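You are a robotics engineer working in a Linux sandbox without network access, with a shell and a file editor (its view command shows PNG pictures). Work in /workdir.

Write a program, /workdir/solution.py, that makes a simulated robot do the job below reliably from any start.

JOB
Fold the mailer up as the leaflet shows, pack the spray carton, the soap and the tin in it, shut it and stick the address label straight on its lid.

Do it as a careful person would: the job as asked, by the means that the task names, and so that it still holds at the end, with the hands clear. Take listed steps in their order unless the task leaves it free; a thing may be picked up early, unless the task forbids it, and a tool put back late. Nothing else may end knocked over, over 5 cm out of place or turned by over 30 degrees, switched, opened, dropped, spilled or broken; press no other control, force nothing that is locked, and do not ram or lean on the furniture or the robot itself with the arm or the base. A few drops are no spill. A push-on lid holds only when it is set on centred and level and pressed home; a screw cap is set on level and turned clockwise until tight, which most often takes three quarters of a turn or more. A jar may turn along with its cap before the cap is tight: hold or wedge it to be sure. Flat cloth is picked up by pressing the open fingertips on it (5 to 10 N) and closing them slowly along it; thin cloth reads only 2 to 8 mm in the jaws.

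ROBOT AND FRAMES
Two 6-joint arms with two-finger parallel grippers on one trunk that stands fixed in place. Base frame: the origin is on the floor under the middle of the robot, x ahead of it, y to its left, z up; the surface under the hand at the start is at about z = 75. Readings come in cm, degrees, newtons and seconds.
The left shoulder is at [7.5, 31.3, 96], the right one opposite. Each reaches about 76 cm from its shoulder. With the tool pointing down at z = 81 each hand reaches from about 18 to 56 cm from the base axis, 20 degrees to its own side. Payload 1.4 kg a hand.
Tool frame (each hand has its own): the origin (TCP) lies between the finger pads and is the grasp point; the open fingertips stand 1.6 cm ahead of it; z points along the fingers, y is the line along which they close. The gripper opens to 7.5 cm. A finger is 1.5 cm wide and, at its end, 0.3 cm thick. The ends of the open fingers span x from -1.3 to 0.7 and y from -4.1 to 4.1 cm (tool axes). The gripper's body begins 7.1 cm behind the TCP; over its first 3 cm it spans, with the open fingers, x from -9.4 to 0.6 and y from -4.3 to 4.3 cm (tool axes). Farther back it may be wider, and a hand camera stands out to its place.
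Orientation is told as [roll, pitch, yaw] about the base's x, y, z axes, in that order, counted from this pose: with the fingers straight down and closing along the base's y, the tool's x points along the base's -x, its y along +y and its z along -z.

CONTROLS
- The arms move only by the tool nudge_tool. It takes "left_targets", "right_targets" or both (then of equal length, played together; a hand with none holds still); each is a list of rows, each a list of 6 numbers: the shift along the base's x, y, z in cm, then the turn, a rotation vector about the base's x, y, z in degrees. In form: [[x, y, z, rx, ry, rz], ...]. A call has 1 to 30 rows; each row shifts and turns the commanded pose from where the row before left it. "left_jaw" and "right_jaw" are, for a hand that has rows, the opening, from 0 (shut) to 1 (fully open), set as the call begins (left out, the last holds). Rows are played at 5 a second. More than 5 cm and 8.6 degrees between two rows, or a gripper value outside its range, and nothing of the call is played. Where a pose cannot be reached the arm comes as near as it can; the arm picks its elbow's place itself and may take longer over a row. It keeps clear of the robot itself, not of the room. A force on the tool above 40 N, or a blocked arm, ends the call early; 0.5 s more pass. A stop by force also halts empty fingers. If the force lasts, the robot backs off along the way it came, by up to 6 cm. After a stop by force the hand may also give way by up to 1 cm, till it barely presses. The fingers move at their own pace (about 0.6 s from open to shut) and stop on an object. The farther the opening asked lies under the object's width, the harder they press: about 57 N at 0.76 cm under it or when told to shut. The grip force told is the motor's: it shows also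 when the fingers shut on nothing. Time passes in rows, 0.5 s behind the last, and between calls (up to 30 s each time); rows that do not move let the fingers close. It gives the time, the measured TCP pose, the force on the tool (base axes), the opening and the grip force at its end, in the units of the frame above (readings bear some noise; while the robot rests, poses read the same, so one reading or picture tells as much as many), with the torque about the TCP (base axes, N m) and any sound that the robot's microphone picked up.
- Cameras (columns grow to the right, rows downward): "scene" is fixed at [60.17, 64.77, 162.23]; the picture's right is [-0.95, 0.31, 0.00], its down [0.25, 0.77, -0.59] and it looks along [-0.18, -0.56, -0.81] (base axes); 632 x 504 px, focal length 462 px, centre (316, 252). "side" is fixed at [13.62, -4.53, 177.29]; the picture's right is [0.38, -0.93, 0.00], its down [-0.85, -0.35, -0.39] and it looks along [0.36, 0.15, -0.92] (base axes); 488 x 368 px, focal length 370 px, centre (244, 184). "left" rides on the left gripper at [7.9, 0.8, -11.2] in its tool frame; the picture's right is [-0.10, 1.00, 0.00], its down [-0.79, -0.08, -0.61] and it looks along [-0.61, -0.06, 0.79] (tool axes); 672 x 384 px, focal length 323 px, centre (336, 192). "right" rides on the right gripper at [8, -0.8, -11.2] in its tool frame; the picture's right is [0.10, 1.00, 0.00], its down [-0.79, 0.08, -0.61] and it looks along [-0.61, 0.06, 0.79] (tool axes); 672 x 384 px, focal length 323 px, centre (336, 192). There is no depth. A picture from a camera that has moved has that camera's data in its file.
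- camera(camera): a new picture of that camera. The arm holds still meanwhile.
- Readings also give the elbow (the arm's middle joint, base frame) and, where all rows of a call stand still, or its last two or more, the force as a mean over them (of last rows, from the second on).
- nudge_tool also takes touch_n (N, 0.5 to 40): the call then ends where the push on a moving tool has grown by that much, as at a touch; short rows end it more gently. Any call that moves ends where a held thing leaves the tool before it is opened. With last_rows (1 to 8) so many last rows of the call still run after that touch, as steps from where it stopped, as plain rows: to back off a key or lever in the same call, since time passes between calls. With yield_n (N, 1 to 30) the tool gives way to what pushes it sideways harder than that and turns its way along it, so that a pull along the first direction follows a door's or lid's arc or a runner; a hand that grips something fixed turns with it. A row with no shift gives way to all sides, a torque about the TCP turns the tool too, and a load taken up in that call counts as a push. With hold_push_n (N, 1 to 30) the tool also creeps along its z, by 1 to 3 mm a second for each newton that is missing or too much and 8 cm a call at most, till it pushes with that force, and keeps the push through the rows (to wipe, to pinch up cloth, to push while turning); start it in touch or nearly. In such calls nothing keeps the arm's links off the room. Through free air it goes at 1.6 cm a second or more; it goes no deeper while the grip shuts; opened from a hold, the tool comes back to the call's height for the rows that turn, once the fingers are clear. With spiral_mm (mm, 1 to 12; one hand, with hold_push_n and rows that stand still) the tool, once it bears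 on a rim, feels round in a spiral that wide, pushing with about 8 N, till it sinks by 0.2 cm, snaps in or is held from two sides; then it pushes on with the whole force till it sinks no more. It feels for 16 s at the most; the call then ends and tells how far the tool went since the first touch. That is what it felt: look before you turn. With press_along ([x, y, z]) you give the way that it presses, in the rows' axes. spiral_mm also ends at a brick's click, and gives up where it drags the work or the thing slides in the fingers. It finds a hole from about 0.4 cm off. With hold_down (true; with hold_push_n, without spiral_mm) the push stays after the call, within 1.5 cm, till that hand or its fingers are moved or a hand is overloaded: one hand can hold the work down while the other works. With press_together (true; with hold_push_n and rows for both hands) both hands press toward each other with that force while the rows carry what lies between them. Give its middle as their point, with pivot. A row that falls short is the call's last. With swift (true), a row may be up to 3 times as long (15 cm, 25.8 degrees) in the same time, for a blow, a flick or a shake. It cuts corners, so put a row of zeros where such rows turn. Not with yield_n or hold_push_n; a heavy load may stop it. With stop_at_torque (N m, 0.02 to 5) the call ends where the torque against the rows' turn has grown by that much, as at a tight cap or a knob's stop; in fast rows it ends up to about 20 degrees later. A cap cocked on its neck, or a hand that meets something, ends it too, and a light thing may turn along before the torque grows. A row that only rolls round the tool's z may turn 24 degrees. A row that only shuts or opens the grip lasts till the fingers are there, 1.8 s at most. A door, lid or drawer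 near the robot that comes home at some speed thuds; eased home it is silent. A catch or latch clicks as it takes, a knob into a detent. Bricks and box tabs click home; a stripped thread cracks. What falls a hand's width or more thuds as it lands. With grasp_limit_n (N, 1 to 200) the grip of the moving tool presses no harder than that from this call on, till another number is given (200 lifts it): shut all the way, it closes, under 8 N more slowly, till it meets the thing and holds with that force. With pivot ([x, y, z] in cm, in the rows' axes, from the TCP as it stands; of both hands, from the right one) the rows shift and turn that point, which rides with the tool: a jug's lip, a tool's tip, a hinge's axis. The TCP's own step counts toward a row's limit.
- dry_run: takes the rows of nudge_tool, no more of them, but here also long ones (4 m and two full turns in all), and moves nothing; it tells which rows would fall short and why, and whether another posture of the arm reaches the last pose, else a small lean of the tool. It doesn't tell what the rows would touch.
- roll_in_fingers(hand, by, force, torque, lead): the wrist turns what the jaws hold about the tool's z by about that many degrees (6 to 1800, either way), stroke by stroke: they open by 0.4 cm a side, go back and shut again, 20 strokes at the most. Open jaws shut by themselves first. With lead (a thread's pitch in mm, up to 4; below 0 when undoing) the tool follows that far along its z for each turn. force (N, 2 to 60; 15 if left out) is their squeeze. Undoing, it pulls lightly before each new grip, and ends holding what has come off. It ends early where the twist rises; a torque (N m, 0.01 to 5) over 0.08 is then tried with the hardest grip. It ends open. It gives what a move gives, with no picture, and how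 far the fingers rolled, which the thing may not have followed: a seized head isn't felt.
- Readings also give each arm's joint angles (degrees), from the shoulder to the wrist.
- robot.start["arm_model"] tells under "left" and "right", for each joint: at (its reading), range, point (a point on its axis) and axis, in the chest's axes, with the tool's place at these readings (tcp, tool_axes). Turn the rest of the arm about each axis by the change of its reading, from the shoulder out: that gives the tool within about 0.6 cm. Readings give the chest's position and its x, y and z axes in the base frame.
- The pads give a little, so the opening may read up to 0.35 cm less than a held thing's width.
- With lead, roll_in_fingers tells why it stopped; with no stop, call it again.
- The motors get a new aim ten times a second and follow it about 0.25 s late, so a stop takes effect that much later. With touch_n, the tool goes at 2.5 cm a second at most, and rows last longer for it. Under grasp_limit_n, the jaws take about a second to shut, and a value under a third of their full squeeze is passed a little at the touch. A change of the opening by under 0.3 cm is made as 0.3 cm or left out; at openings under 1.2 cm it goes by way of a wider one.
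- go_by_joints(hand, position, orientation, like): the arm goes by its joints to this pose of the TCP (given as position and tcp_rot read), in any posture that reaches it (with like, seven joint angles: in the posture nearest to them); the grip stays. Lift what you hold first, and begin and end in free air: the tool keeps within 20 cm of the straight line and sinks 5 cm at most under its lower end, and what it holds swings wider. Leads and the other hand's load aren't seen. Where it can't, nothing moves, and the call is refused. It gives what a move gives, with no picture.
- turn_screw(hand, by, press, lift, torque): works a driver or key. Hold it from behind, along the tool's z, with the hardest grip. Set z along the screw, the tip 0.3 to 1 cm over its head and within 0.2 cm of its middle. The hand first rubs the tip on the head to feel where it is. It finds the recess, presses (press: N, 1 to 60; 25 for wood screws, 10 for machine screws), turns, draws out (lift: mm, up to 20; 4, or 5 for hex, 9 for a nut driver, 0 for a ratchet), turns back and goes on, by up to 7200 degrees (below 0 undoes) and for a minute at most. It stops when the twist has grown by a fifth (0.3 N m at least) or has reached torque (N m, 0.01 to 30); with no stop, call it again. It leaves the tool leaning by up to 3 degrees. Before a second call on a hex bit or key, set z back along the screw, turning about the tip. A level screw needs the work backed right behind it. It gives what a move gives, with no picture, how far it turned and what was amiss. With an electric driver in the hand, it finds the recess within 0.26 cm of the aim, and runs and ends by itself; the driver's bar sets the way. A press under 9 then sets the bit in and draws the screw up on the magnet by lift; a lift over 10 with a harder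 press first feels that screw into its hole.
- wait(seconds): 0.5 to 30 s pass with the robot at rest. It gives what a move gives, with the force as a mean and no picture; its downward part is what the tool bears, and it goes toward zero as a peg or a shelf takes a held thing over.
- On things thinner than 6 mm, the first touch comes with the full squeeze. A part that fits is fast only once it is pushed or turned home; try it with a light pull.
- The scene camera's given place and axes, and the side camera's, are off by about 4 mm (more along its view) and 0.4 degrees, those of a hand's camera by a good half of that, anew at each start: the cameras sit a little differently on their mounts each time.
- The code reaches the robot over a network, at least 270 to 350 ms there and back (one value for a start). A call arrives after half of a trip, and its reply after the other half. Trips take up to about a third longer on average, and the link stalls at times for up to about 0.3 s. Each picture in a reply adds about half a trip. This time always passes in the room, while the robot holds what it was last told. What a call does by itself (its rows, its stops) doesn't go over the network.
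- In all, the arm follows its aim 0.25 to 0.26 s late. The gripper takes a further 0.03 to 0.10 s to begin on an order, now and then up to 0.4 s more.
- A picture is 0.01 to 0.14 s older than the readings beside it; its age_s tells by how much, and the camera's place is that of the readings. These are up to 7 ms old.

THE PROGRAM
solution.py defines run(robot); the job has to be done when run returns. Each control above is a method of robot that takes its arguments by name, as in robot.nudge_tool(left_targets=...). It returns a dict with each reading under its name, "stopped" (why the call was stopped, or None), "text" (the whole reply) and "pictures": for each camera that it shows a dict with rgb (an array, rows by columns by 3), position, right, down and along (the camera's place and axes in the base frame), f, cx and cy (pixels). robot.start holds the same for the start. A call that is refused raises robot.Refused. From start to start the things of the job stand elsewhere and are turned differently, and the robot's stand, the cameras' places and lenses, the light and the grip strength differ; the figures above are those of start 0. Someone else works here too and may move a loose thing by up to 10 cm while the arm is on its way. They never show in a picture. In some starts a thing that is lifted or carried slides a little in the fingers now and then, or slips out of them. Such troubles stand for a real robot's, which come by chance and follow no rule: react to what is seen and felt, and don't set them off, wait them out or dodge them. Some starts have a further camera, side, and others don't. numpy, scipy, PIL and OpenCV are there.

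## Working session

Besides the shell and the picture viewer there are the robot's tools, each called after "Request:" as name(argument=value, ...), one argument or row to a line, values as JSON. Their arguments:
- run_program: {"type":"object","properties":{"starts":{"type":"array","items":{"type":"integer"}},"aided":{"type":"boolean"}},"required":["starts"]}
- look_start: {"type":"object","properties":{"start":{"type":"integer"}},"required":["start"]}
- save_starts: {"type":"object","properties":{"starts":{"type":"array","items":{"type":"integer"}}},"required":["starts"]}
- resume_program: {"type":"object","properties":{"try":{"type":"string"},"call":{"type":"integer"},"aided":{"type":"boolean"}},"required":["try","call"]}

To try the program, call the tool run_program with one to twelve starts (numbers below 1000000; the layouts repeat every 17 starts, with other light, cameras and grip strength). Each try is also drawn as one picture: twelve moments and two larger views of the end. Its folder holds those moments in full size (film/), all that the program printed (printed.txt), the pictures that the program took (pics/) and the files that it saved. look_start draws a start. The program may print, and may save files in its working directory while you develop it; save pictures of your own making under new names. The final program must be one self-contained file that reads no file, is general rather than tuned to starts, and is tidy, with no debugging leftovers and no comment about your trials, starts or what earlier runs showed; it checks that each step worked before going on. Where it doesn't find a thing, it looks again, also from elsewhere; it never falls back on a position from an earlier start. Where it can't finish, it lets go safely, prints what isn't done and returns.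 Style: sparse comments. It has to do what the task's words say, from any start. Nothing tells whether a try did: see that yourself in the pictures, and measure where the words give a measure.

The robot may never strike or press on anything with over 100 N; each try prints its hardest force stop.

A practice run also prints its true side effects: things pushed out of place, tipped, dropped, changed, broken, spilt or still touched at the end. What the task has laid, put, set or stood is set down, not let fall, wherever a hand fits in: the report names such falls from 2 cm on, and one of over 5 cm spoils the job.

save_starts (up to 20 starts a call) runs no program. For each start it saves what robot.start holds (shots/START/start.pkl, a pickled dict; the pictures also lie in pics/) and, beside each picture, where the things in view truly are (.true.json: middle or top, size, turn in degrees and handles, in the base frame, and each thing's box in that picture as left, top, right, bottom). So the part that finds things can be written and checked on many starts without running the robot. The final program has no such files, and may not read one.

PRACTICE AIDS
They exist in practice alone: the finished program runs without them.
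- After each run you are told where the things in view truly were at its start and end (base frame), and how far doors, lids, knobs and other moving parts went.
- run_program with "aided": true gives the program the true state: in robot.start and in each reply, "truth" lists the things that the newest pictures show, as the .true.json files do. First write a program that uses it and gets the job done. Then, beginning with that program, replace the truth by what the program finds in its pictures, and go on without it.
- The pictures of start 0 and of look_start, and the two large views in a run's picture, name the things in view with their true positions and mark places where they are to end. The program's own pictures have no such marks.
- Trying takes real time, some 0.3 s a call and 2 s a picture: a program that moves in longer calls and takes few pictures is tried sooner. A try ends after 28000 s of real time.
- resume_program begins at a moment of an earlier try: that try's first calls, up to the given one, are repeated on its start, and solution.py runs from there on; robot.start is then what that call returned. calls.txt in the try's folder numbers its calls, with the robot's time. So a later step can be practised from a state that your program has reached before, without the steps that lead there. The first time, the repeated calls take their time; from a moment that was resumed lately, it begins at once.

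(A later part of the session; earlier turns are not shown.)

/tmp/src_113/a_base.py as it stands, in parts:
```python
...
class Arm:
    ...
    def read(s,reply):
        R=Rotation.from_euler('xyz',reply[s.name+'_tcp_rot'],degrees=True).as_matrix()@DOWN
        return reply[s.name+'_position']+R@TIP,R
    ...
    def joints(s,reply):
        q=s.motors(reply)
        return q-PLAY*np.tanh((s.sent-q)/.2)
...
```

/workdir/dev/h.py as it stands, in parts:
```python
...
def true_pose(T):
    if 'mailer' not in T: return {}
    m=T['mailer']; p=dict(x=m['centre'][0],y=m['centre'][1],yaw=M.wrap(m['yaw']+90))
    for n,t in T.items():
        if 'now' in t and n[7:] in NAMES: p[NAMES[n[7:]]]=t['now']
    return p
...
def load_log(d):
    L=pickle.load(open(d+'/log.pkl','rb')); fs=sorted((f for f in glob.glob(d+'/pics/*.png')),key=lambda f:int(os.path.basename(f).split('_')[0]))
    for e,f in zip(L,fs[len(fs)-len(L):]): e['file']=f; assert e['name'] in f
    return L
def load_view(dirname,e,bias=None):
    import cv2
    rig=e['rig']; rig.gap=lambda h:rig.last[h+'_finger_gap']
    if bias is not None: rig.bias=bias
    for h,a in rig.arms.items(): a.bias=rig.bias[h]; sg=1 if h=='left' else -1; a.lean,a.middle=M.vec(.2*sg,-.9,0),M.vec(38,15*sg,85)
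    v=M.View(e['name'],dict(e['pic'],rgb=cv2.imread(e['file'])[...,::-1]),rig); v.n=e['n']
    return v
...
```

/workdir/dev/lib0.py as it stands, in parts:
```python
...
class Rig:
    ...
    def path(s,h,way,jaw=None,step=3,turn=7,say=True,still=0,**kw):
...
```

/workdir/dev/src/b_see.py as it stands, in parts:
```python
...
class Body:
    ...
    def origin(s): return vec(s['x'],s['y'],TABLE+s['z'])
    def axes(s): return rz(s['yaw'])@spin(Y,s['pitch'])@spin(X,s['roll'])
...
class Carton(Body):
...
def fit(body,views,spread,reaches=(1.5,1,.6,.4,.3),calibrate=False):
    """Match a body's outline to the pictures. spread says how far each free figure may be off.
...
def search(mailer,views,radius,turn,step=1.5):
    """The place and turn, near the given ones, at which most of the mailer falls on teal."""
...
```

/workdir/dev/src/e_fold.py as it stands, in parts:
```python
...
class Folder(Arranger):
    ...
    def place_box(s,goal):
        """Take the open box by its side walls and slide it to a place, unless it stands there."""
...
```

```bash
cd /workdir; cat > /tmp/seg.sh <<'E'
#!/bin/bash
awk -v a=$3 -v b=$4 '{ if (match($0,/^#[0-9]+|@[0-9]+ |call [0-9]+|!! [0-9]+/)) { s=substr($0,RSTART,RLENGTH); gsub(/[^0-9]/,"",s); n=s+0 } if(n>=a&&n<=b) print }' /workdir/runs/$1_start$2/o.txt | sed -E 's/  */ /g; s/\[ /[/g; s/ \]/]/g; s/\.( |\])/\1/g' | cut -c1-190
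E
chmod +x /tmp/seg.sh; /tmp/seg.sh 119 176 255 293; echo; /tmp/seg.sh 119 183 200 204; /tmp/seg.sh 119 183 586 590; echo;  awk '/^== insist shut/{f=1} f{print} /^== take_label/{exit}' runs/119_start177/o.txt | sed 's/  */ /g' | cut -c1-150 | tail -13
```

```text
#255 L123 r [4.4 -9.4 5.3] e [0.1 0.2 -0] F [-3 -5 1] g 0.19 | 
#256 grip r 3.5 0.1 
#257 L124 r [2.4 -16.4 14.3] e [0.2 0 0.3] F [-3 0 -3] g 3.5 | 
#258 L163 r [-0.5 -13 14] e [-0.3 0.1 0.1] F [-5 -6 -3] g 0.0 | 
 @261 L173 at [40.6 18.1 -0.4] err [-0.1 0.1 -0.4] 397 0.82 lfear:89/101 | F 88.5/88.1 B 89.7/90.6
#262 L170 l [0.1 3.9 6.2] e [-0.7 0.1 0.3] F [-7 0 22] g 5.11 | @=(40.8, 18.0, 0, 0) back=88 front=86 lfear=100
 @265 L173 at [40.6 18.1 -0.4] err [-0.2 0.1 -0.4] 396 0.82 lfear:89/100 | F 86.8/86.3 B 87.4/87.9
== roll_wall -1 call 265 t 469 | back=88 front=86 lbear=88 lfear=100 @40.8,18.0,0
#266 L191 r [-0.5 -26 1.2] e [0.1 0.1 0.5] F [1 1 3] g 0.0 | back=87 front=87
#267 L193 r [-0.5 -22.3 2.3] e [-0 -0.3 -0.1] F [-1 -2 -2] g 0.0 | @=(40.8, 18.0, -1, 0) rinn=24 rout=1 rtop=5
#268 L193 r [-0.5 -19.9 1.6] e [0.8 -1.1 -0.3] F [-1 -6 4] g 0.0 | @=(40.9, 18.2, -1, 0) back=85 front=90 lfear=103 rinn=34 rout=0 rtop=8
#269 L197 r [-0.5 -12.8 9.4] e [-0 -0.8 -0.3] F [-3 -4 0] g 0.0 | @=(40.6, 18.4, -3, 0) back=80 front=92 lbear=89 lfear=104 rinn=40 rout=49 rtop=14
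#270 L198 r [-0.5 -14 8.8] e [0.2 0.1 0.2] F [3 4 1] g 7.46 | back=77 lbear=88 lfear=102 rinn=31 rout=73 rtop=9
#271 L199 r [-0.5 -8.4 6.1] e [0.3 -0.4 0.1] F [-3 -6 3] g 7.46 | rbear=94 rinn=45 rout=91 rtop=50
#272 L200 r [-0.5 -7.5 5.1] e [0.2 0.1 0] F [-4 -4 3] g 5.76 | front=91 lbear=89 rbear=96 rinn=54 rtop=61
#273 L200 r [-0.5 -7.7 4.2] e [-0.1 0.6 0] F [-3 -6 1] g 4.56 | rbear=93 rinn=68 rout=89 rtop=62
#274 L201 r [3 -8.2 3.6] e [-1.4 0.6 0] F [2 6 0] g 3.79 | @=(41.0, 18.2, -1, 0) lbear=87 lfear=97 rfear=100 rinn=91 rout=90 rtop=55
#275 L202 r [3 -9.5 3.2] e [-0.7 1.1 0.3] F [1 5 -1] g 2.4 | @=(41.3, 18.1, 0, 0) lbear=86 lfear=93 rbear=89 rfear=93 rinn=109 rout=89 rtop=49
#276 grip r 2.38 6.2 back=78 rinn=110
== seat_wall -1 call 276 t 494 | back=78 front=91 lbear=86 lfear=93 rfear=93 rinn=110 rout=89 rtop=49 @41.3,18.1,0
#277 L207 r [3 -9.5 3.2] e [-0.6 1.1 0.4] F [1 5 0] g 2.38 | rtop=48
#278 grip r 0.84 48.2 lfear=92 rbear=90 rfear=90 rinn=124 rout=90 rtop=54
#279 L209 r [3 -9.5 3.2] e [-0.4 0.5 0.4] F [1 8 0] g 1.37 | @=(41.4, 18.1, 1, 0) back=79 front=90 lfear=91 rinn=122 rtop=50
#280 L210 r [3 -9.5 2] e [-0.4 0.4 -0.5] F [-3 3 19] g 1.49 | @=(41.5, 18.0, 1, 0) back=80 lfear=92
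#281 L213 r [3 -9.5 2] e [-0.1 0.7 0.1] F [-2 -2 6] g 1.46 | front=89 rtop=51
#282 grip r 2.47 0.5 rinn=117 rtop=48
#283 L213 r [3 -9.5 2] e [-0.5 1.3 -0.4] F [-2 -3 19] g 2.4 | lid=0 rbear=92 rfear=92 rinn=105 rtop=59
#284 L214 r [3 -9.5 2.2] e [-0.2 1 -0.2] F [2 4 3] g 2.4 | rbear=89 rfear=91 rinn=106 rout=89 rtop=60
#285 L207 r [3 -9.5 3.2] e [-0.3 0.8 0] F [1 2 -2] g 2.4 | rinn=109 rout=90 rtop=53
#286 grip r 0.79 59.0 rbear=90 rfear=90 rinn=123 rtop=56
#287 L209 r [3 -9.5 3.2] e [-0.3 0.2 -0.1] F [-1 4 0] g 0.96 | rinn=121 rtop=57
#288 L210 r [3 -9.5 2] e [-0.3 0.2 -0.5] F [-2 3 19] g 0.91 | back=81 rinn=120 rtop=59
#289 L213 r [3 -9.5 2] e [-0.1 0.4 0] F [-2 -3 8] g 0.91 | rtop=60
#290 grip r 2.4 0.1 back=80 rbear=89 rinn=112 rtop=53
#291 L213 r [3 -9.5 2] e [-0.5 1.4 -0.4] F [-3 -3 18] g 2.42 | rbear=90 rinn=102 rtop=62
#292 L214 r [3 -9.5 2.2] e [-0.1 1 -0.1] F [0 1 3] g 2.4 | rbear=89 rinn=103 rout=89
#293 L207 r [3 -9.5 3.2] e [-0.1 0.8 0] F [2 5 -2] g 2.42 | rinn=108 rtop=54

 @201 L79 at [41.3 2.6 0.3] err [-0.1 0.5 0.3] 640 0.9 | F 86.7/87.6 B 44.4/45.6
 !! 202 ['stopped in row 2 (left hand): the force on the tool passed its limit at 40 N (the readings are from after the stop); the commanded pose is now the measured one']
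#202 L80 r [-6 -5.5 2.8] e [0 0 0] F [1 1 0] g 5.02 | @=(42.2, 2.1, 2, 1) back=44 front=58 lout=0 rfear=-1 rout=0
#203 L81 r [0.1 -5.5 5.3] e [0.6 -0.4 -0.4] F [-8 -2 4] g 5.03 | @=(42.2, 2.2, 2, 0) front=128
#586 L61 l [2.3 -1.9 8.7] e [-0.2 0.1 -0.2] F [-3 2 0] g 0.0 | @=(41.3, 0.4, 0, 0) lid=91
#587 L61 l [2.3 -1.9 7.2] e [-0 0 -0.1] F [1 0 11] g 0.0 | @=(41.2, 0.3, 1, 0) lid=92
 !! 588 ['stopped in row 2 (left hand): the force on the tool passed its limit at 40 N (the readings are from after the stop); the commanded pose is now the measured one']
#588 L62 r [-2.9 -1.9 7.8] e [0 0 0] F [0 0 1] g 1.04 | lid=91
#589 L62 r [-4 -1.7 8.1] e [-0.2 0 -0.1] F [0 -1 -2] g 1.04 | 
#590 L62 r [-6.5 -1.7 8.7] e [-0.2 0.1 -0.1] F [1 -1 -2] g 1.04 | 

#516 L67 l [-1. 6. 11.7] e [0.1 0.2 0.2] F [ 4 -2 0] g 0.0 | 
#517 L67 l [-1.7 6. 10.2] e [-1. 0.5 -0.3] F [-2 2 1] g 0.0 | 
#518 L68 r [-3.4 -4. 10.5] e [-0.1 -0.3 -0.6] F [-4 -2 -2] g 4.98 | @=(41.2, 0.4, 2, 0) front=89 lid=70 tuck=103
#519 L68 r [ -3. -20. 15.] e [-0.5 -0. -0.6] F [-4 2 -1] g 5.99 | 
#520 L69 l [-2.1 6. 9. ] e [-0.9 0.4 -0.9] F [1 0 3] g 0.0 | lid=82 tuck=97
#521 L69 l [-2.3 6. 7.8] e [-0.8 0.5 -0.1] F [ 2 1 10] g 0.0 | lid=83 tuck=96
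#522 L69 l [-2.3 6. 7.2] e [-0.8 0.6 0.2] F [ 1 2 17] g 0.0 | lid=84 tuck=95
#523 L69 l [-2.3 6. 7.2] e [-0.9 0.6 -0.1] F [-2 2 23] g 0.0 | lid=85 tuck=94
#525 L70 l [-2.3 6. 13. ] e [0. 0.2 0.1] F [-1 0 -2] g 0.0 | @=(41.2, 0.3, 2, 0) lid=89 tuck=91
#526 L93 l [-5. 22.3 18. ] e [-0.1 0.2 -0.2] F [-5 1 -3] g 0.0 | 
#526 L93 r [ -7. -21.7 18. ] e [-0.2 0.2 -0.7] F [-2 -1 -2] g 5.99 | 
 @530 L72 at [41. 0.5 2. ] err [-0.2 0.2 0. ] 1168 0.86 lid:95/89 tuck:83/91
== take_label call 530 t 925 | lid=89 lwin=89 rwin=89 tuck=91 @41.2,0.3,2
```

```bash
cd /workdir; cat > /tmp/g1.py <<'E'
import sys,glob,re,pickle; sys.path.insert(0,'/workdir/dev'); import h,numpy as np
M=h.M
for d in sorted(glob.glob('/workdir/runs/'+sys.argv[1]+'_*')):
    txt=open(d+'/o.txt').read(); m=re.search(r'== place_box.*call (\d+)',txt); m2=re.search(r'== insist shut call (\d+)',txt)
    if not m2: continue
    L=pickle.load(open(d+'/log.pkl','rb')); out=''
    for name,size in(('spray carton',(10.5,3.4)),('soap',(7,4.6)),('tin',(0,0))):
        E=[e for e in L if e['age'].get(name)==e['n']==e['age'].get('mailer') and e['n']<=int(m2[1])]
        e=E[-1]; p=h.true_pose(e['T']); t=e['T'][name]; c=M.rz(-p['yaw'])@(np.array(t['centre'])-[p['x'],p['y'],75]); a=t['yaw']-p['yaw']
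        pts=np.array([c+M.rz(a)@[x*size[0]/2,y*size[1]/2,0] for x in(-1,1) for y in(-1,1)]); r=2.3*(name=='tin')
        out+=f"{name[:3]}{e['n']-int(m[1]):+4d} u {pts[:,0].min()-r:4.1f}..{pts[:,0].max()+r:4.1f} v {pts[:,1].min()-r:4.1f}..{pts[:,1].max()+r:4.1f} z{c[2]:.1f}|"
    lids=[re.search(r'lid=(\d+)',l) for l in txt[m2.start():].split('\n') if re.match(r'#\d+ L(69|7[0-2]) l',l)]
    print(d[-3:],out,*[l[1] if l else '-' for l in lids])
E
python3 /tmp/g1.py '11[59]'
```

```text
153 spr +91 u  0.8.. 4.2 v -2.5.. 8.0 z1.2|soa +91 u -3.6.. 3.4 v -8.5..-3.7 z1.1|tin +91 u -3.7.. 0.9 v  0.6.. 5.2 z1.1| 82 92 - - -
154 spr +91 u  0.6.. 4.1 v -2.5.. 8.0 z1.2|soa +91 u -3.6.. 3.4 v -8.2..-3.6 z1.1|tin +91 u -4.0.. 0.6 v  0.5.. 5.1 z1.1| 83 91 92 - -
155 spr +82 u  1.0.. 4.5 v -2.3.. 8.2 z1.2|soa +82 u -3.9.. 3.1 v -8.3..-3.7 z1.1|tin +82 u -3.8.. 0.8 v  0.5.. 5.1 z1.1| 84 92 - - -
156 spr +91 u  0.9.. 4.5 v -2.3.. 8.3 z1.2|soa +91 u -3.6.. 3.4 v -8.1..-3.5 z1.1|tin +91 u -3.6.. 1.0 v  0.6.. 5.2 z1.1| 84 92 - - -
157 spr +91 u  0.5.. 4.1 v -2.4.. 8.2 z1.2|soa +91 u -3.5.. 3.5 v -8.2..-3.6 z1.1|tin +91 u -4.0.. 0.6 v  0.6.. 5.2 z1.1| 85 91 - - -
161 spr +82 u  1.1.. 4.5 v -2.7.. 7.8 z1.2|soa +82 u -3.5.. 3.5 v -8.1..-3.5 z1.1|tin +82 u -3.4.. 1.2 v  0.7.. 5.3 z1.1| 83 91 - - -
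162 spr +91 u  0.9.. 4.3 v -2.4.. 8.1 z1.2|soa +91 u -3.7.. 3.3 v -8.1..-3.5 z1.1|tin +91 u -3.9.. 0.7 v  0.8.. 5.4 z1.1| 84 92 - - -
165 spr +91 u  0.8.. 4.4 v -1.8.. 8.7 z1.2|soa +91 u -3.4.. 3.6 v -8.1..-3.5 z1.1|tin +91 u -4.0.. 0.6 v  0.7.. 5.3 z1.1| 84 - 85 86 91
171 spr +82 u  0.8.. 4.2 v -2.5.. 8.0 z1.2|soa +82 u -3.6.. 3.4 v -8.1..-3.5 z1.1|tin +82 u -3.8.. 0.8 v  0.5.. 5.1 z1.1| 83 92 - - -
175 spr +82 u  0.5.. 4.0 v -2.3.. 8.2 z1.2|soa +82 u -3.4.. 3.8 v -8.2..-3.4 z1.1|tin +82 u -4.0.. 0.6 v  0.8.. 5.4 z1.1| 83 92 - - -
177 spr +91 u  0.6.. 4.2 v -1.9.. 8.7 z1.2|soa +91 u -3.9.. 3.1 v -8.0..-3.4 z1.1|tin +91 u -3.9.. 0.7 v  0.7.. 5.3 z1.1| 82 83 84 85 89
179 spr +91 u  0.6.. 4.0 v -2.2.. 8.3 z1.2|soa +91 u -3.5.. 3.5 v -8.0..-3.4 z1.1|tin +91 u -4.0.. 0.6 v  0.9.. 5.5 z1.1| 83 92 - - -
180 spr +91 u  0.6.. 4.2 v -2.4.. 8.2 z1.2|soa +91 u -3.4.. 3.6 v -8.4..-3.6 z1.1|tin +91 u -3.9.. 0.7 v  0.5.. 5.1 z1.1| 83 92 - - -
181 spr +91 u  0.3.. 3.9 v -2.2.. 8.4 z1.2|soa +91 u -3.5.. 3.5 v -7.9..-3.3 z1.1|tin +91 u -4.3.. 0.3 v  0.9.. 5.5 z1.1| 84 91 - - -
182 spr +91 u  0.9.. 4.3 v -2.0.. 8.6 z1.2|soa +91 u -3.7.. 3.3 v -8.2..-3.4 z1.1|tin +91 u -3.7.. 0.9 v  0.6.. 5.2 z1.1| 84 91 - - -
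183 spr +91 u  0.8.. 4.2 v -2.6.. 7.8 z1.2|soa +91 u -3.6.. 3.4 v -8.2..-3.4 z1.1|tin +91 u -3.8.. 0.8 v  0.5.. 5.1 z1.1| 84 92 - - -
184 spr +82 u  0.7.. 4.1 v -2.4.. 8.1 z1.2|soa +82 u -3.8.. 3.2 v -8.4..-3.8 z1.1|tin +82 u -4.2.. 0.4 v  0.5.. 5.1 z1.1| 84 92 - - -
185 spr +82 u  0.9.. 4.4 v -2.7.. 7.8 z1.2|soa +82 u -3.9.. 3.1 v -8.2..-3.6 z1.1|tin +82 u -3.9.. 0.7 v  0.5.. 5.1 z1.1| 84 92 - - -
186 spr +91 u  0.6.. 4.0 v -2.2.. 8.3 z1.2|soa +91 u -3.9.. 3.1 v -8.1..-3.5 z1.1|tin +91 u -4.2.. 0.4 v  0.6.. 5.2 z1.1| 84 91 92 - -
```

```bash
cd /workdir; cat > /tmp/g2.py <<'E'
import sys,glob,re,pickle; sys.path.insert(0,'/workdir/dev'); import h,numpy as np
M=h.M
for d in sorted(glob.glob('/workdir/runs/'+sys.argv[1]+'_*')):
    txt=open(d+'/o.txt').read(); m=re.search(r'== pack spray carton call (\d+)',txt); m2=re.search(r'== pack soap call (\d+)',txt)
    if not m2: continue
    seg=txt[m.start():m2.start()]; k=re.findall(r'@(\d+) L\d+ at .*? err \[(.*?)\]',seg)[-1]; n=int(k[0])
    L=h.load_log(d); e=[e for e in L if e['name']=='left' and n-3<=e['n']<=n][-1]; v=h.load_view(d,e); r=e['rig']; a=r.arms['left']
    tip,R=a.fk(a.joints(r.last))[:2]; p=h.true_pose(e['T']); Q=M.rz(-p['yaw']); t=e['T']['spray carton']
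    x,y,z=tip-[0,0,75]+[0,0,-1.1]; yaw=e['mailer']['yaw']+90
    f=M.fit(M.Carton(x=x,y=y,z=z+.4,yaw=yaw),[v],dict(x=.5,y=1,z=.3,yaw=3,pitch=5,roll=3),(1.5,1,.7,.5,.3,.3)); c=f.origin()+f.axes()@M.Z*.9
    def rel(e):
        p=h.true_pose(e['T']); return M.rz(-p['yaw'])@(np.array(e['T']['spray carton']['centre'])-[p['x'],p['y'],75])
    E=[e for e in L if e['age'].get('spray carton')==e['n']==e['age'].get('mailer') and e['n']>n+3]
    print(d[-3:],'inhand true',Q@(t['centre']-tip),t['tilt'],'fit',Q@(c-tip),f.support[0],round(f.support[1],2),'boxerr',k[1].split()[1],'lag',re.findall(r'L29 l .*? e (\[.*?\])',seg)[-1].split()[-2],'placed',rel(E[0])[:2],'later',rel([x for x in E if x['n']<n+110][-1])[:2])
E
python3 /tmp/g2.py '11[59]' | sed -E 's/  */ /g'; grep -n "class Body" -A24 dev/src/b_see.py; grep -n "^def fit" -A32 dev/src/b_see.py
```

```text
153 inhand true [-0.69 -0.1 0.77] 20 fit [-0.41 -0.09 0.49] 59 0.54 boxerr 0. lag -0. placed [2.25 2.74] later [2.5 2.8]
154 inhand true [ 0.26 -0.09 0.98] 21 fit [-0.36 0.04 0.5 ] 70 0.65 boxerr 0.1 lag 0.1 placed [2.25 2.74] later [2.45 2.66]
155 inhand true [ 0.91 -0.26 0.18] 20 fit [-0.31 0.23 0.2 ] 76 0.64 boxerr 0.5 lag 0.2 placed [2.8 2.9] later [2.7 3.1]
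156 inhand true [-0.31 -0.37 0.77] 20 fit [-0.37 0.08 0.48] 64 0.59 boxerr 0.4 lag -0. placed [2.4 2.9] later [2.7 3. ]
157 inhand true [-0.19 -0.04 0.86] 20 fit [-0.44 0.11 0.78] 60 0.56 boxerr 0.2 lag 0. placed [2.3 2.9] later [2.3 2.8]
161 inhand true [-0.43 0.07 1.06] 20 fit [-0.64 -0.27 0.39] 74 0.67 boxerr -0.4 lag -0. placed [2.2 2.6] later [2.8 2.6]
162 inhand true [ 0.02 -0.02 0.93] 20 fit [-0.33 -0.02 0.75] 85 0.75 boxerr 0.1 lag 0. placed [2.45 2.84] later [2.5 2.8]
165 inhand true [-0.39 -0.36 1.01] 20 fit [-0.46 0.11 0.56] 60 0.53 boxerr 0.4 lag 0. placed [2.25 2.74] later [2.56 3.36]
171 inhand true [-0.09 0.21 1.08] 20 fit [-0.33 -0.07 0.52] 74 0.71 boxerr -0.3 lag 0.1 placed [2.45 2.64] later [2.5 2.7]
175 inhand true [ 0.14 -0.19 0.68] 21 fit [-0.41 0.08 0.67] 86 0.74 boxerr 0.1 lag 0. placed [2.2 2.8] later [2.2 3. ]
177 inhand true [-0.1 0.44 0.8 ] 21 fit [-0.47 0.5 0.7 ] 79 0.69 boxerr 0.1 lag -0. placed [2.2 3.3] later [2.42 3.42]
179 inhand true [-0.24 0.2 1.07] 19 fit [-0.48 0.1 0.86] 74 0.67 boxerr -0.1 lag -0. placed [2.15 2.94] later [2.3 3. ]
180 inhand true [-0.37 -0.42 1.1 ] 20 fit [-0.44 0.09 0.8 ] 78 0.72 boxerr 0.4 lag 0. placed [2.1 2.7] later [2.4 2.8]
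181 inhand true [-0.06 -0.09 0.79] 19 fit [-0.47 -0.17 0.74] 70 0.64 boxerr -0. lag 0. placed [2.05 2.84] later [2.15 3.14]
182 inhand true [-0.63 -0.3 0.77] 20 fit [-0.45 0.19 0.59] 75 0.68 boxerr 0.5 lag 0.2 placed [2.15 2.94] later [2.6 3.3]
183 inhand true [-0.04 -0.69 0.91] 20 fit [-0.45 -0.05 0.52] 69 0.65 boxerr 0.4 lag 0.2 placed [2.46 2.54] later [2.5 2.6]
184 inhand true [-0.31 -0.28 0.89] 20 fit [-0.47 0.1 0.53] 61 0.59 boxerr 0.2 lag 0. placed [2.35 2.84] later [2.35 2.86]
185 inhand true [-0.16 -0.33 0.63] 20 fit [-0.32 -0.19 0.53] 77 0.69 boxerr -0. lag 0. placed [2.5 2.6] later [2.5 2.6]
186 inhand true [-0.34 -0. 1.05] 20 fit [-0.48 0.15 0.53] 69 0.64 boxerr 0.2 lag -0. placed [2.2 3.1] later [2.3 3.2]
34:class Body:
35-    """A thing made of flat faces, with the figures (place, turn, crease angles) that pose it."""
36-    skin,matte=0,1
37-    def __init__(s,**pose): s.pose=dict(dict(x=0.,y=0.,z=0.,yaw=0.,pitch=0.,roll=0.),**pose)
38-    def __getitem__(s,key): return s.pose.get(key,0.)
39-    def posed(s,changes):
40-        other=copy.copy(s); other.pose={**s.pose,**changes}
41-        return other
42-    def origin(s): return vec(s['x'],s['y'],TABLE+s['z'])
43-    def axes(s): return rz(s['yaw'])@spin(Y,s['pitch'])@spin(X,s['roll'])
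44-    def freedoms(s):
45-        c,R=s.origin(),s.axes()
46-        return dict(x=slide(X),y=slide(Y),z=slide(Z),yaw=twist(Z,c),pitch=twist(rz(s['yaw'])@Y,c),roll=twist(R@X,c))
47-    def faces(s):
48-        c,R,freedoms=s.origin(),s.axes(),s.freedoms()
49-        return [(corners,R,c,freedoms) for corners in s.shape]
50-
51-class Mailer(Body):
52-    skin=.15
53-    def panels(s):
54-        placed={}
55-        for name,(parent,at,axis,outline) in CUT.items():
56-            if parent is None: R,t,freedoms=s.axes(),s.origin()+.15*Z,s.freedoms()
57-            else:
58-                _,R,t,freedoms=placed[parent]; p,Q=vec(*at,0),spin(axis,s[name])
210:def fit(body,views,spread,reaches=(1.5,1,.6,.4,.3),calibrate=False):
211-    """Match a body's outline to the pictures. spread says how far each free figure may be off.
212-
213-    Gives the posed body; its doubt holds what is left of each spread, its support the matched points and their share.
214-    """
215-    keys=list(spread); n=len(keys); body=body.posed({}); start=vec(*[body[k] for k in keys])
216-    blocks=[(v.error,v.slack) for v in views]; shared={}
217-    if calibrate:
218-        for v in views:
219-            if v.name not in shared:
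220-                shared[v.name]=len(blocks); blocks.append((v.bias,[.7,.7,.7,3,2,3]+[1.5,1,.6,.2,.25]+[.2]*3+[.2]*3 if v.arm else [.45]*3+[.35]*3))
221-    sigma=np.concatenate([list(spread.values())]+[b[1] for b in blocks]); ends=n+np.cumsum([0]+[len(b[0]) for b in blocks])
222-    for reach in reaches:
223-        terms=[]; tried=0
224-        for i,v in enumerate(views):
225-            seen=v.edges(body,reach,keys)
226-            if seen is None: continue
227-            found,miss,noise,moves,camera=seen; J=np.zeros((len(miss),len(sigma))); tried+=len(miss)
228-            J[:,:n]=moves; J[:,ends[i]:ends[i+1]]=camera[:,-6:]
229-            if calibrate: J[:,ends[shared[v.name]]:ends[shared[v.name]+1]]=camera
230-            terms.append(np.c_[miss,noise,J][found])
231-        terms=np.vstack(terms or [np.zeros((0,2+len(sigma)))]); miss,noise,J=terms[:,0],terms[:,1],terms[:,2:]
232-        off=np.concatenate([vec(*[body[k] for k in keys])-start]+[b[0] for b in blocks]); change=np.zeros(len(sigma))
233-        for tolerance in (1,.5,.3,.2,.2):
234-            left=miss-J@change; weight=1/(noise**2*(1+(left/np.maximum(tolerance*reach,.5*noise))**2)**2)
235-            information=J.T@(J*weight[:,None])+np.diag(sigma**-2.)
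236-            change=np.linalg.solve(information,J.T@(weight*miss)-off/sigma**2)
237-        body.pose.update({k:body[k]+d for k,d in zip(keys,change)})
238-        for (values,_),first in zip(blocks,ends): values+=change[first:first+len(values)]
239-        for v in views: v.place()
240-    body.doubt=dict(zip(keys,np.sqrt(np.diag(np.linalg.inv(information)))))
241-    matched=int((np.abs(left)<noise).sum()); body.support=matched,matched/max(tried,1)
242-    return body
```

```bash
cd /workdir; wc -l dev/src/*.py; cat dev/src/c_rig.py; cat dev/src/e_pack.py
```

```text
  128 dev/src/a_base.py
  300 dev/src/b_see.py
   85 dev/src/c_rig.py
  137 dev/src/d_look.py
   87 dev/src/d_move.py
  240 dev/src/e_fold.py
   48 dev/src/e_pack.py
   72 dev/src/f_shut.py
   67 dev/src/g_label.py
   21 dev/src/h_job.py
 1185 total
class Rig:
    """Both arms and all cameras, worked in a frame that lies on the table."""
    def __init__(s,robot):
        s.robot=robot; s.last=robot.start; s.heard=''; s.carrier=s.emptied_at=None
        s.arms={h:Arm(robot.start,h) for h in HAND.values()}; s.resume={}
        s.fixed=[name for name in ('scene','side') if name in robot.start['pictures']]
        s.bias={name:s.arms[name].bias if name in s.arms else np.zeros(6) for name in s.fixed+list(s.arms)}
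        s.frame(0,0,0)
    def frame(s,x,y,yaw): s.origin,s.axes=vec(x,y,TABLE),rz(yaw)
    def local(s,p): return s.axes.T@(p-s.origin)
    def world(s,p): return s.origin+s.axes@p
    def tip(s,h):
        arm=s.arms[h]
        return s.local(arm.fk(arm.joints(s.last))[0])
    def aim(s,h):
        p,R=s.arms[h].goal
        return s.local(p),s.axes.T@R
    def gap(s,h): return s.last[h+'_finger_gap']
    def send(s,**call):
        s.last=reply=s.robot.nudge_tool(**call)
        s.heard+=' '.join(line for line in reply['text'].split('\n') if 'heard' in line)
        short='out of reach' in reply['text'] and any(np.any(call.get(h+'_targets')) for h in s.arms)
        for h,arm in s.arms.items():
            if reply['stopped'] or short and h+'_targets' in call:
                s.resume.setdefault(h,(*arm.goal,arm.force)); arm.sync(reply)
        return not (reply['stopped'] or short)
    def play(s,ways,jaw=None,step=2.5,turn=6,still=0,free=False,brace=None,**options):
        """Move hands along ways, whose points are a place, or (place, orientation[, force]).

        With free, the miss at the end trims later moves. The hand named by brace pushes against the moving one.
        """
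        plans={}
        for h,way in ways.items():
            R=s.aim(h)[1]; points=[]
            for w in way:
                p,turned,F=(*w,ZERO)[:3] if np.ndim(w[0]) else (w,None,ZERO); R=R if turned is None else turned
                points.append((s.world(vec(*p)),s.axes@R,s.axes@vec(*F)))
            plans[h]=s.arms[h].plan(points,step,turn)
        for other,pose in s.resume.items():
            if other not in ways and norm(pose[0]-s.arms[other].goal[0])<2.5:
                s.arms[other].goal,s.arms[other].force=pose[:2],pose[2]; plans[other]=[pose]
        if brace: plans[brace]=[(*s.arms[brace].goal,vec(-F[0],-F[1],s.arms[brace].force[2])) for _,_,F in plans[h]]
        s.resume={}; n=max(map(len,plans.values()))+still
        plans={h:poses+poses[-1:]*(n-len(poses)) for h,poses in plans.items()}
        if jaw is not None: options.update({h+'_jaw':g/7.5 for h,g in (jaw if isinstance(jaw,dict) else dict.fromkeys(ways,jaw)).items()})
        done=s.perform(plans,options)
        for h in ways if free and done else (): s.settle(h)
        return done
    def settle(s,h):
        """Learn from a miss in free air. A wide one means that the robot has dropped a push between two calls."""
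        arm=s.arms[h]; goal=(*arm.goal,ZERO)
        if norm(s.lag(h))<3 or norm(s.last[h+'_wrist_force'])>11: return arm.trim(s.last)
        arm.sync(s.last); s.perform({h:arm.plan([goal],2,5)},{})
    def perform(s,plans,options,tries=3):
        arms={h:copy.copy(s.arms[h]) for h in plans}
        rows={h:[arms[h].row(*pose) for pose in poses] for h,poses in plans.items()}
        for h,arm in arms.items(): vars(s.arms[h]).update(vars(arm))
        n=len(rows[h])
        for i in range(0,n,30):
            if s.send(**{h+'_targets':rows[h][i:i+30] for h in rows},**options): continue
            emptied=re.search(r'in row (\d+).*left the tool',s.last['text'])
            if not emptied or not tries: return False
            k=min(i+int(emptied[1]),n)-1; s.emptied_at=s.carrier and s.tip(s.carrier)
            rest={h:plans.get(h,[pose]*n)[k:] for h,pose in s.resume.items()}; s.resume={}
            return s.perform(rest,options,tries-1)
        return True
    def go(s,h,*way,**options): return s.play({h:way},**options)
    def hover(s,h,*way,**options): return s.go(h,*way,step=3.5,turn=8,free=True,**options)
    def press(s,h,p,R,force):
        s.hover(h,(p-10*R[:,2],R),p+1.4*Z,jaw=0); s.go(h,p,(p,None,-force*Z),step=.7)
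    def withdraw(s,h,by=9):
        p,R=s.aim(h); s.go(h,p,p-R[:,2]*by)
    def bear_down(s,h,force): s.go(h,(*s.aim(h),-force*Z))
    def grip(s,h,gap,force=200):
        for _ in range(3):
            was=s.gap(h); s.send(**{h+'_targets':[[0]*6],h+'_jaw':gap/7.5},grasp_limit_n=force)
            if abs(s.gap(h)-gap)<.4 if gap else s.last[h+'_grip_force']>.6*min(force,40): break
            if abs(was-s.gap(h))<.1: break
        return s.gap(h)
    def pinch(s,h,force=200):
        """Shut a hand, and tell whether there is card in it."""
        return .1<s.grip(h,0,force)<1
    def lag(s,h): return s.tip(h)-s.aim(h)[0]
    def wait(s,seconds): s.last=s.robot.wait(seconds=seconds)
    def look(s,*names): return [View(name,s.robot.camera(camera=name)['pictures'][name],s) for name in names]
# For each of the goods: its place in the box, the hand's lean along it, and the hand's turn as it lets go.
STOWAGE={Carton:(vec(2.3,2.6,1.3),10,tool(-90,21,-10)),Tin:(vec(-1.8,2.6,.75),20,tool(0,20)),Soap:(vec(-.3,-5.5,1.25),26,tool(0,26,-13))}

class Packer(Folder):
    """Lays the goods in the open box."""
    def grasp(s,thing):
        """The pose across a thing that comes closest to the lean it is stowed with and leaves the hand room."""
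        h,kind=HAND[thing.side],type(thing); p=thing.origin()+.45*Z; out=heading(p-vec(6,30*thing.side,0)); blocks=s.obstacles(kind)
        yaws=out+vec(0,-35,35,-70,70) if kind is Tin else thing['yaw']+vec(0,180)
        options=[(.04*less+.05*extra+.003*abs(wrap(yaw-out)+20*(kind is Carton)),spin(rz(out)@Y,-extra)@rz(yaw)@tool(0,STOWAGE[kind][1]-less))
                 for yaw in yaws for less in (0,8,16) for extra in (0,6,12,18)]
        best=(-9,)
        for cost,R in sorted(options,key=lambda option:option[0]):
            if 1.5-cost<best[0]: break
            room=s.rooms(h,[(at,R) for at in (p,p+5*Z,overlook(p,R)+TABLE*Z)],7.5,blocks).min()
            best=max(best,(room-cost-3*(room<.1),R),key=lambda option:option[0])
        return p-TABLE*Z,best[1]
    def holds(s,kind): return abs(s.gap(HAND[kind.side])-kind.size[1])<.7
    def pick(s,kind):
        h=HAND[kind.side]; thing=s.approach(kind,s.grasp,7.5); p,R=s.grasp(thing)
        s.go(h,(p+2.5*Z,R),p,step=1.2); s.grip(h,0,20); s.go(h,p+3.3*Z,step=1.2); s.adopt(s.mailer); s.carrier=h
        return s.holds(kind)
    def stow(s,kind):
        h,side=HAND[kind.side],kind.side; p,_,R=STOWAGE[kind]; over=s.world(vec(p[0]-1,p[1],11.5)); s.emptied_at=None
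        ways=[[s.world(vec(-2,v*side,z)) for z in (3.8,11.5)] for v in (20,25)]
        ways+=[[s.world(vec(7,28*side,3.8))]+ways[0]]+[way+[s.world(vec(-3,16*side,12))] for way in s.roundabout(h,over)]
        s.travel(h,over,s.axes@R,kind.size[1],s.obstacles(kind),ways,kind.size[0]/2)
        if not s.holds(kind): return False
        s.locate(); s.go(h,(p+vec(-.3,0,7),R),p+2*Z,step=2,free=True); s.go(h,p-.2*Z,step=.5,still=1); held=s.holds(kind)
        s.grip(h,kind.size[1]+.7); s.go(h,p+3*Z,p+vec(-.5,0,9),vec(-3,p[1]+3*side,13),step=2)
        return held
    def fell_in(s,kind):
        """Tell whether a thing that has slipped out of the fingers lies in the box."""
        h=HAND[kind.side]; area=Plan.around(s.origin,9)
        if s.emptied_at is not None and max(np.abs(s.emptied_at[:2])-(9,13))>0: return False
        for packed in set(GOODS)-set(s.things): area&=~Plan.around(s.world(STOWAGE[packed][0]),packed.size[0]/3+1)
        s.hover(h,s.aim(h)[0]*[1,1,0]+13*Z,(vec(-4,12*kind.side,13),tool(0,15)),(vec(-2,2*kind.side,11),tool(0,25)),jaw=7.5)
        return Plan(s.look(h,*s.fixed),kind.size[2]+.3).spot(kind,[area],TEAL)[0][1]>.55
    def pack(s,kind):
        s.swept,s.nearest=zone(s.origin,((-9,12,17),)),33
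        for slack in (2,2,.5,.5,0):
            s.slide(kind,slack); packed=s.pick(kind) and (s.stow(kind) or s.fell_in(kind))
            s.carrier=None
            if packed: del s.things[kind]
            s.park(kind.side)
            if packed: return
            s.find(kind,s.look(*s.fixed,HAND[kind.side]),s.things[kind])
        raise Failed(f'the {kind.name} could not be packed')
```

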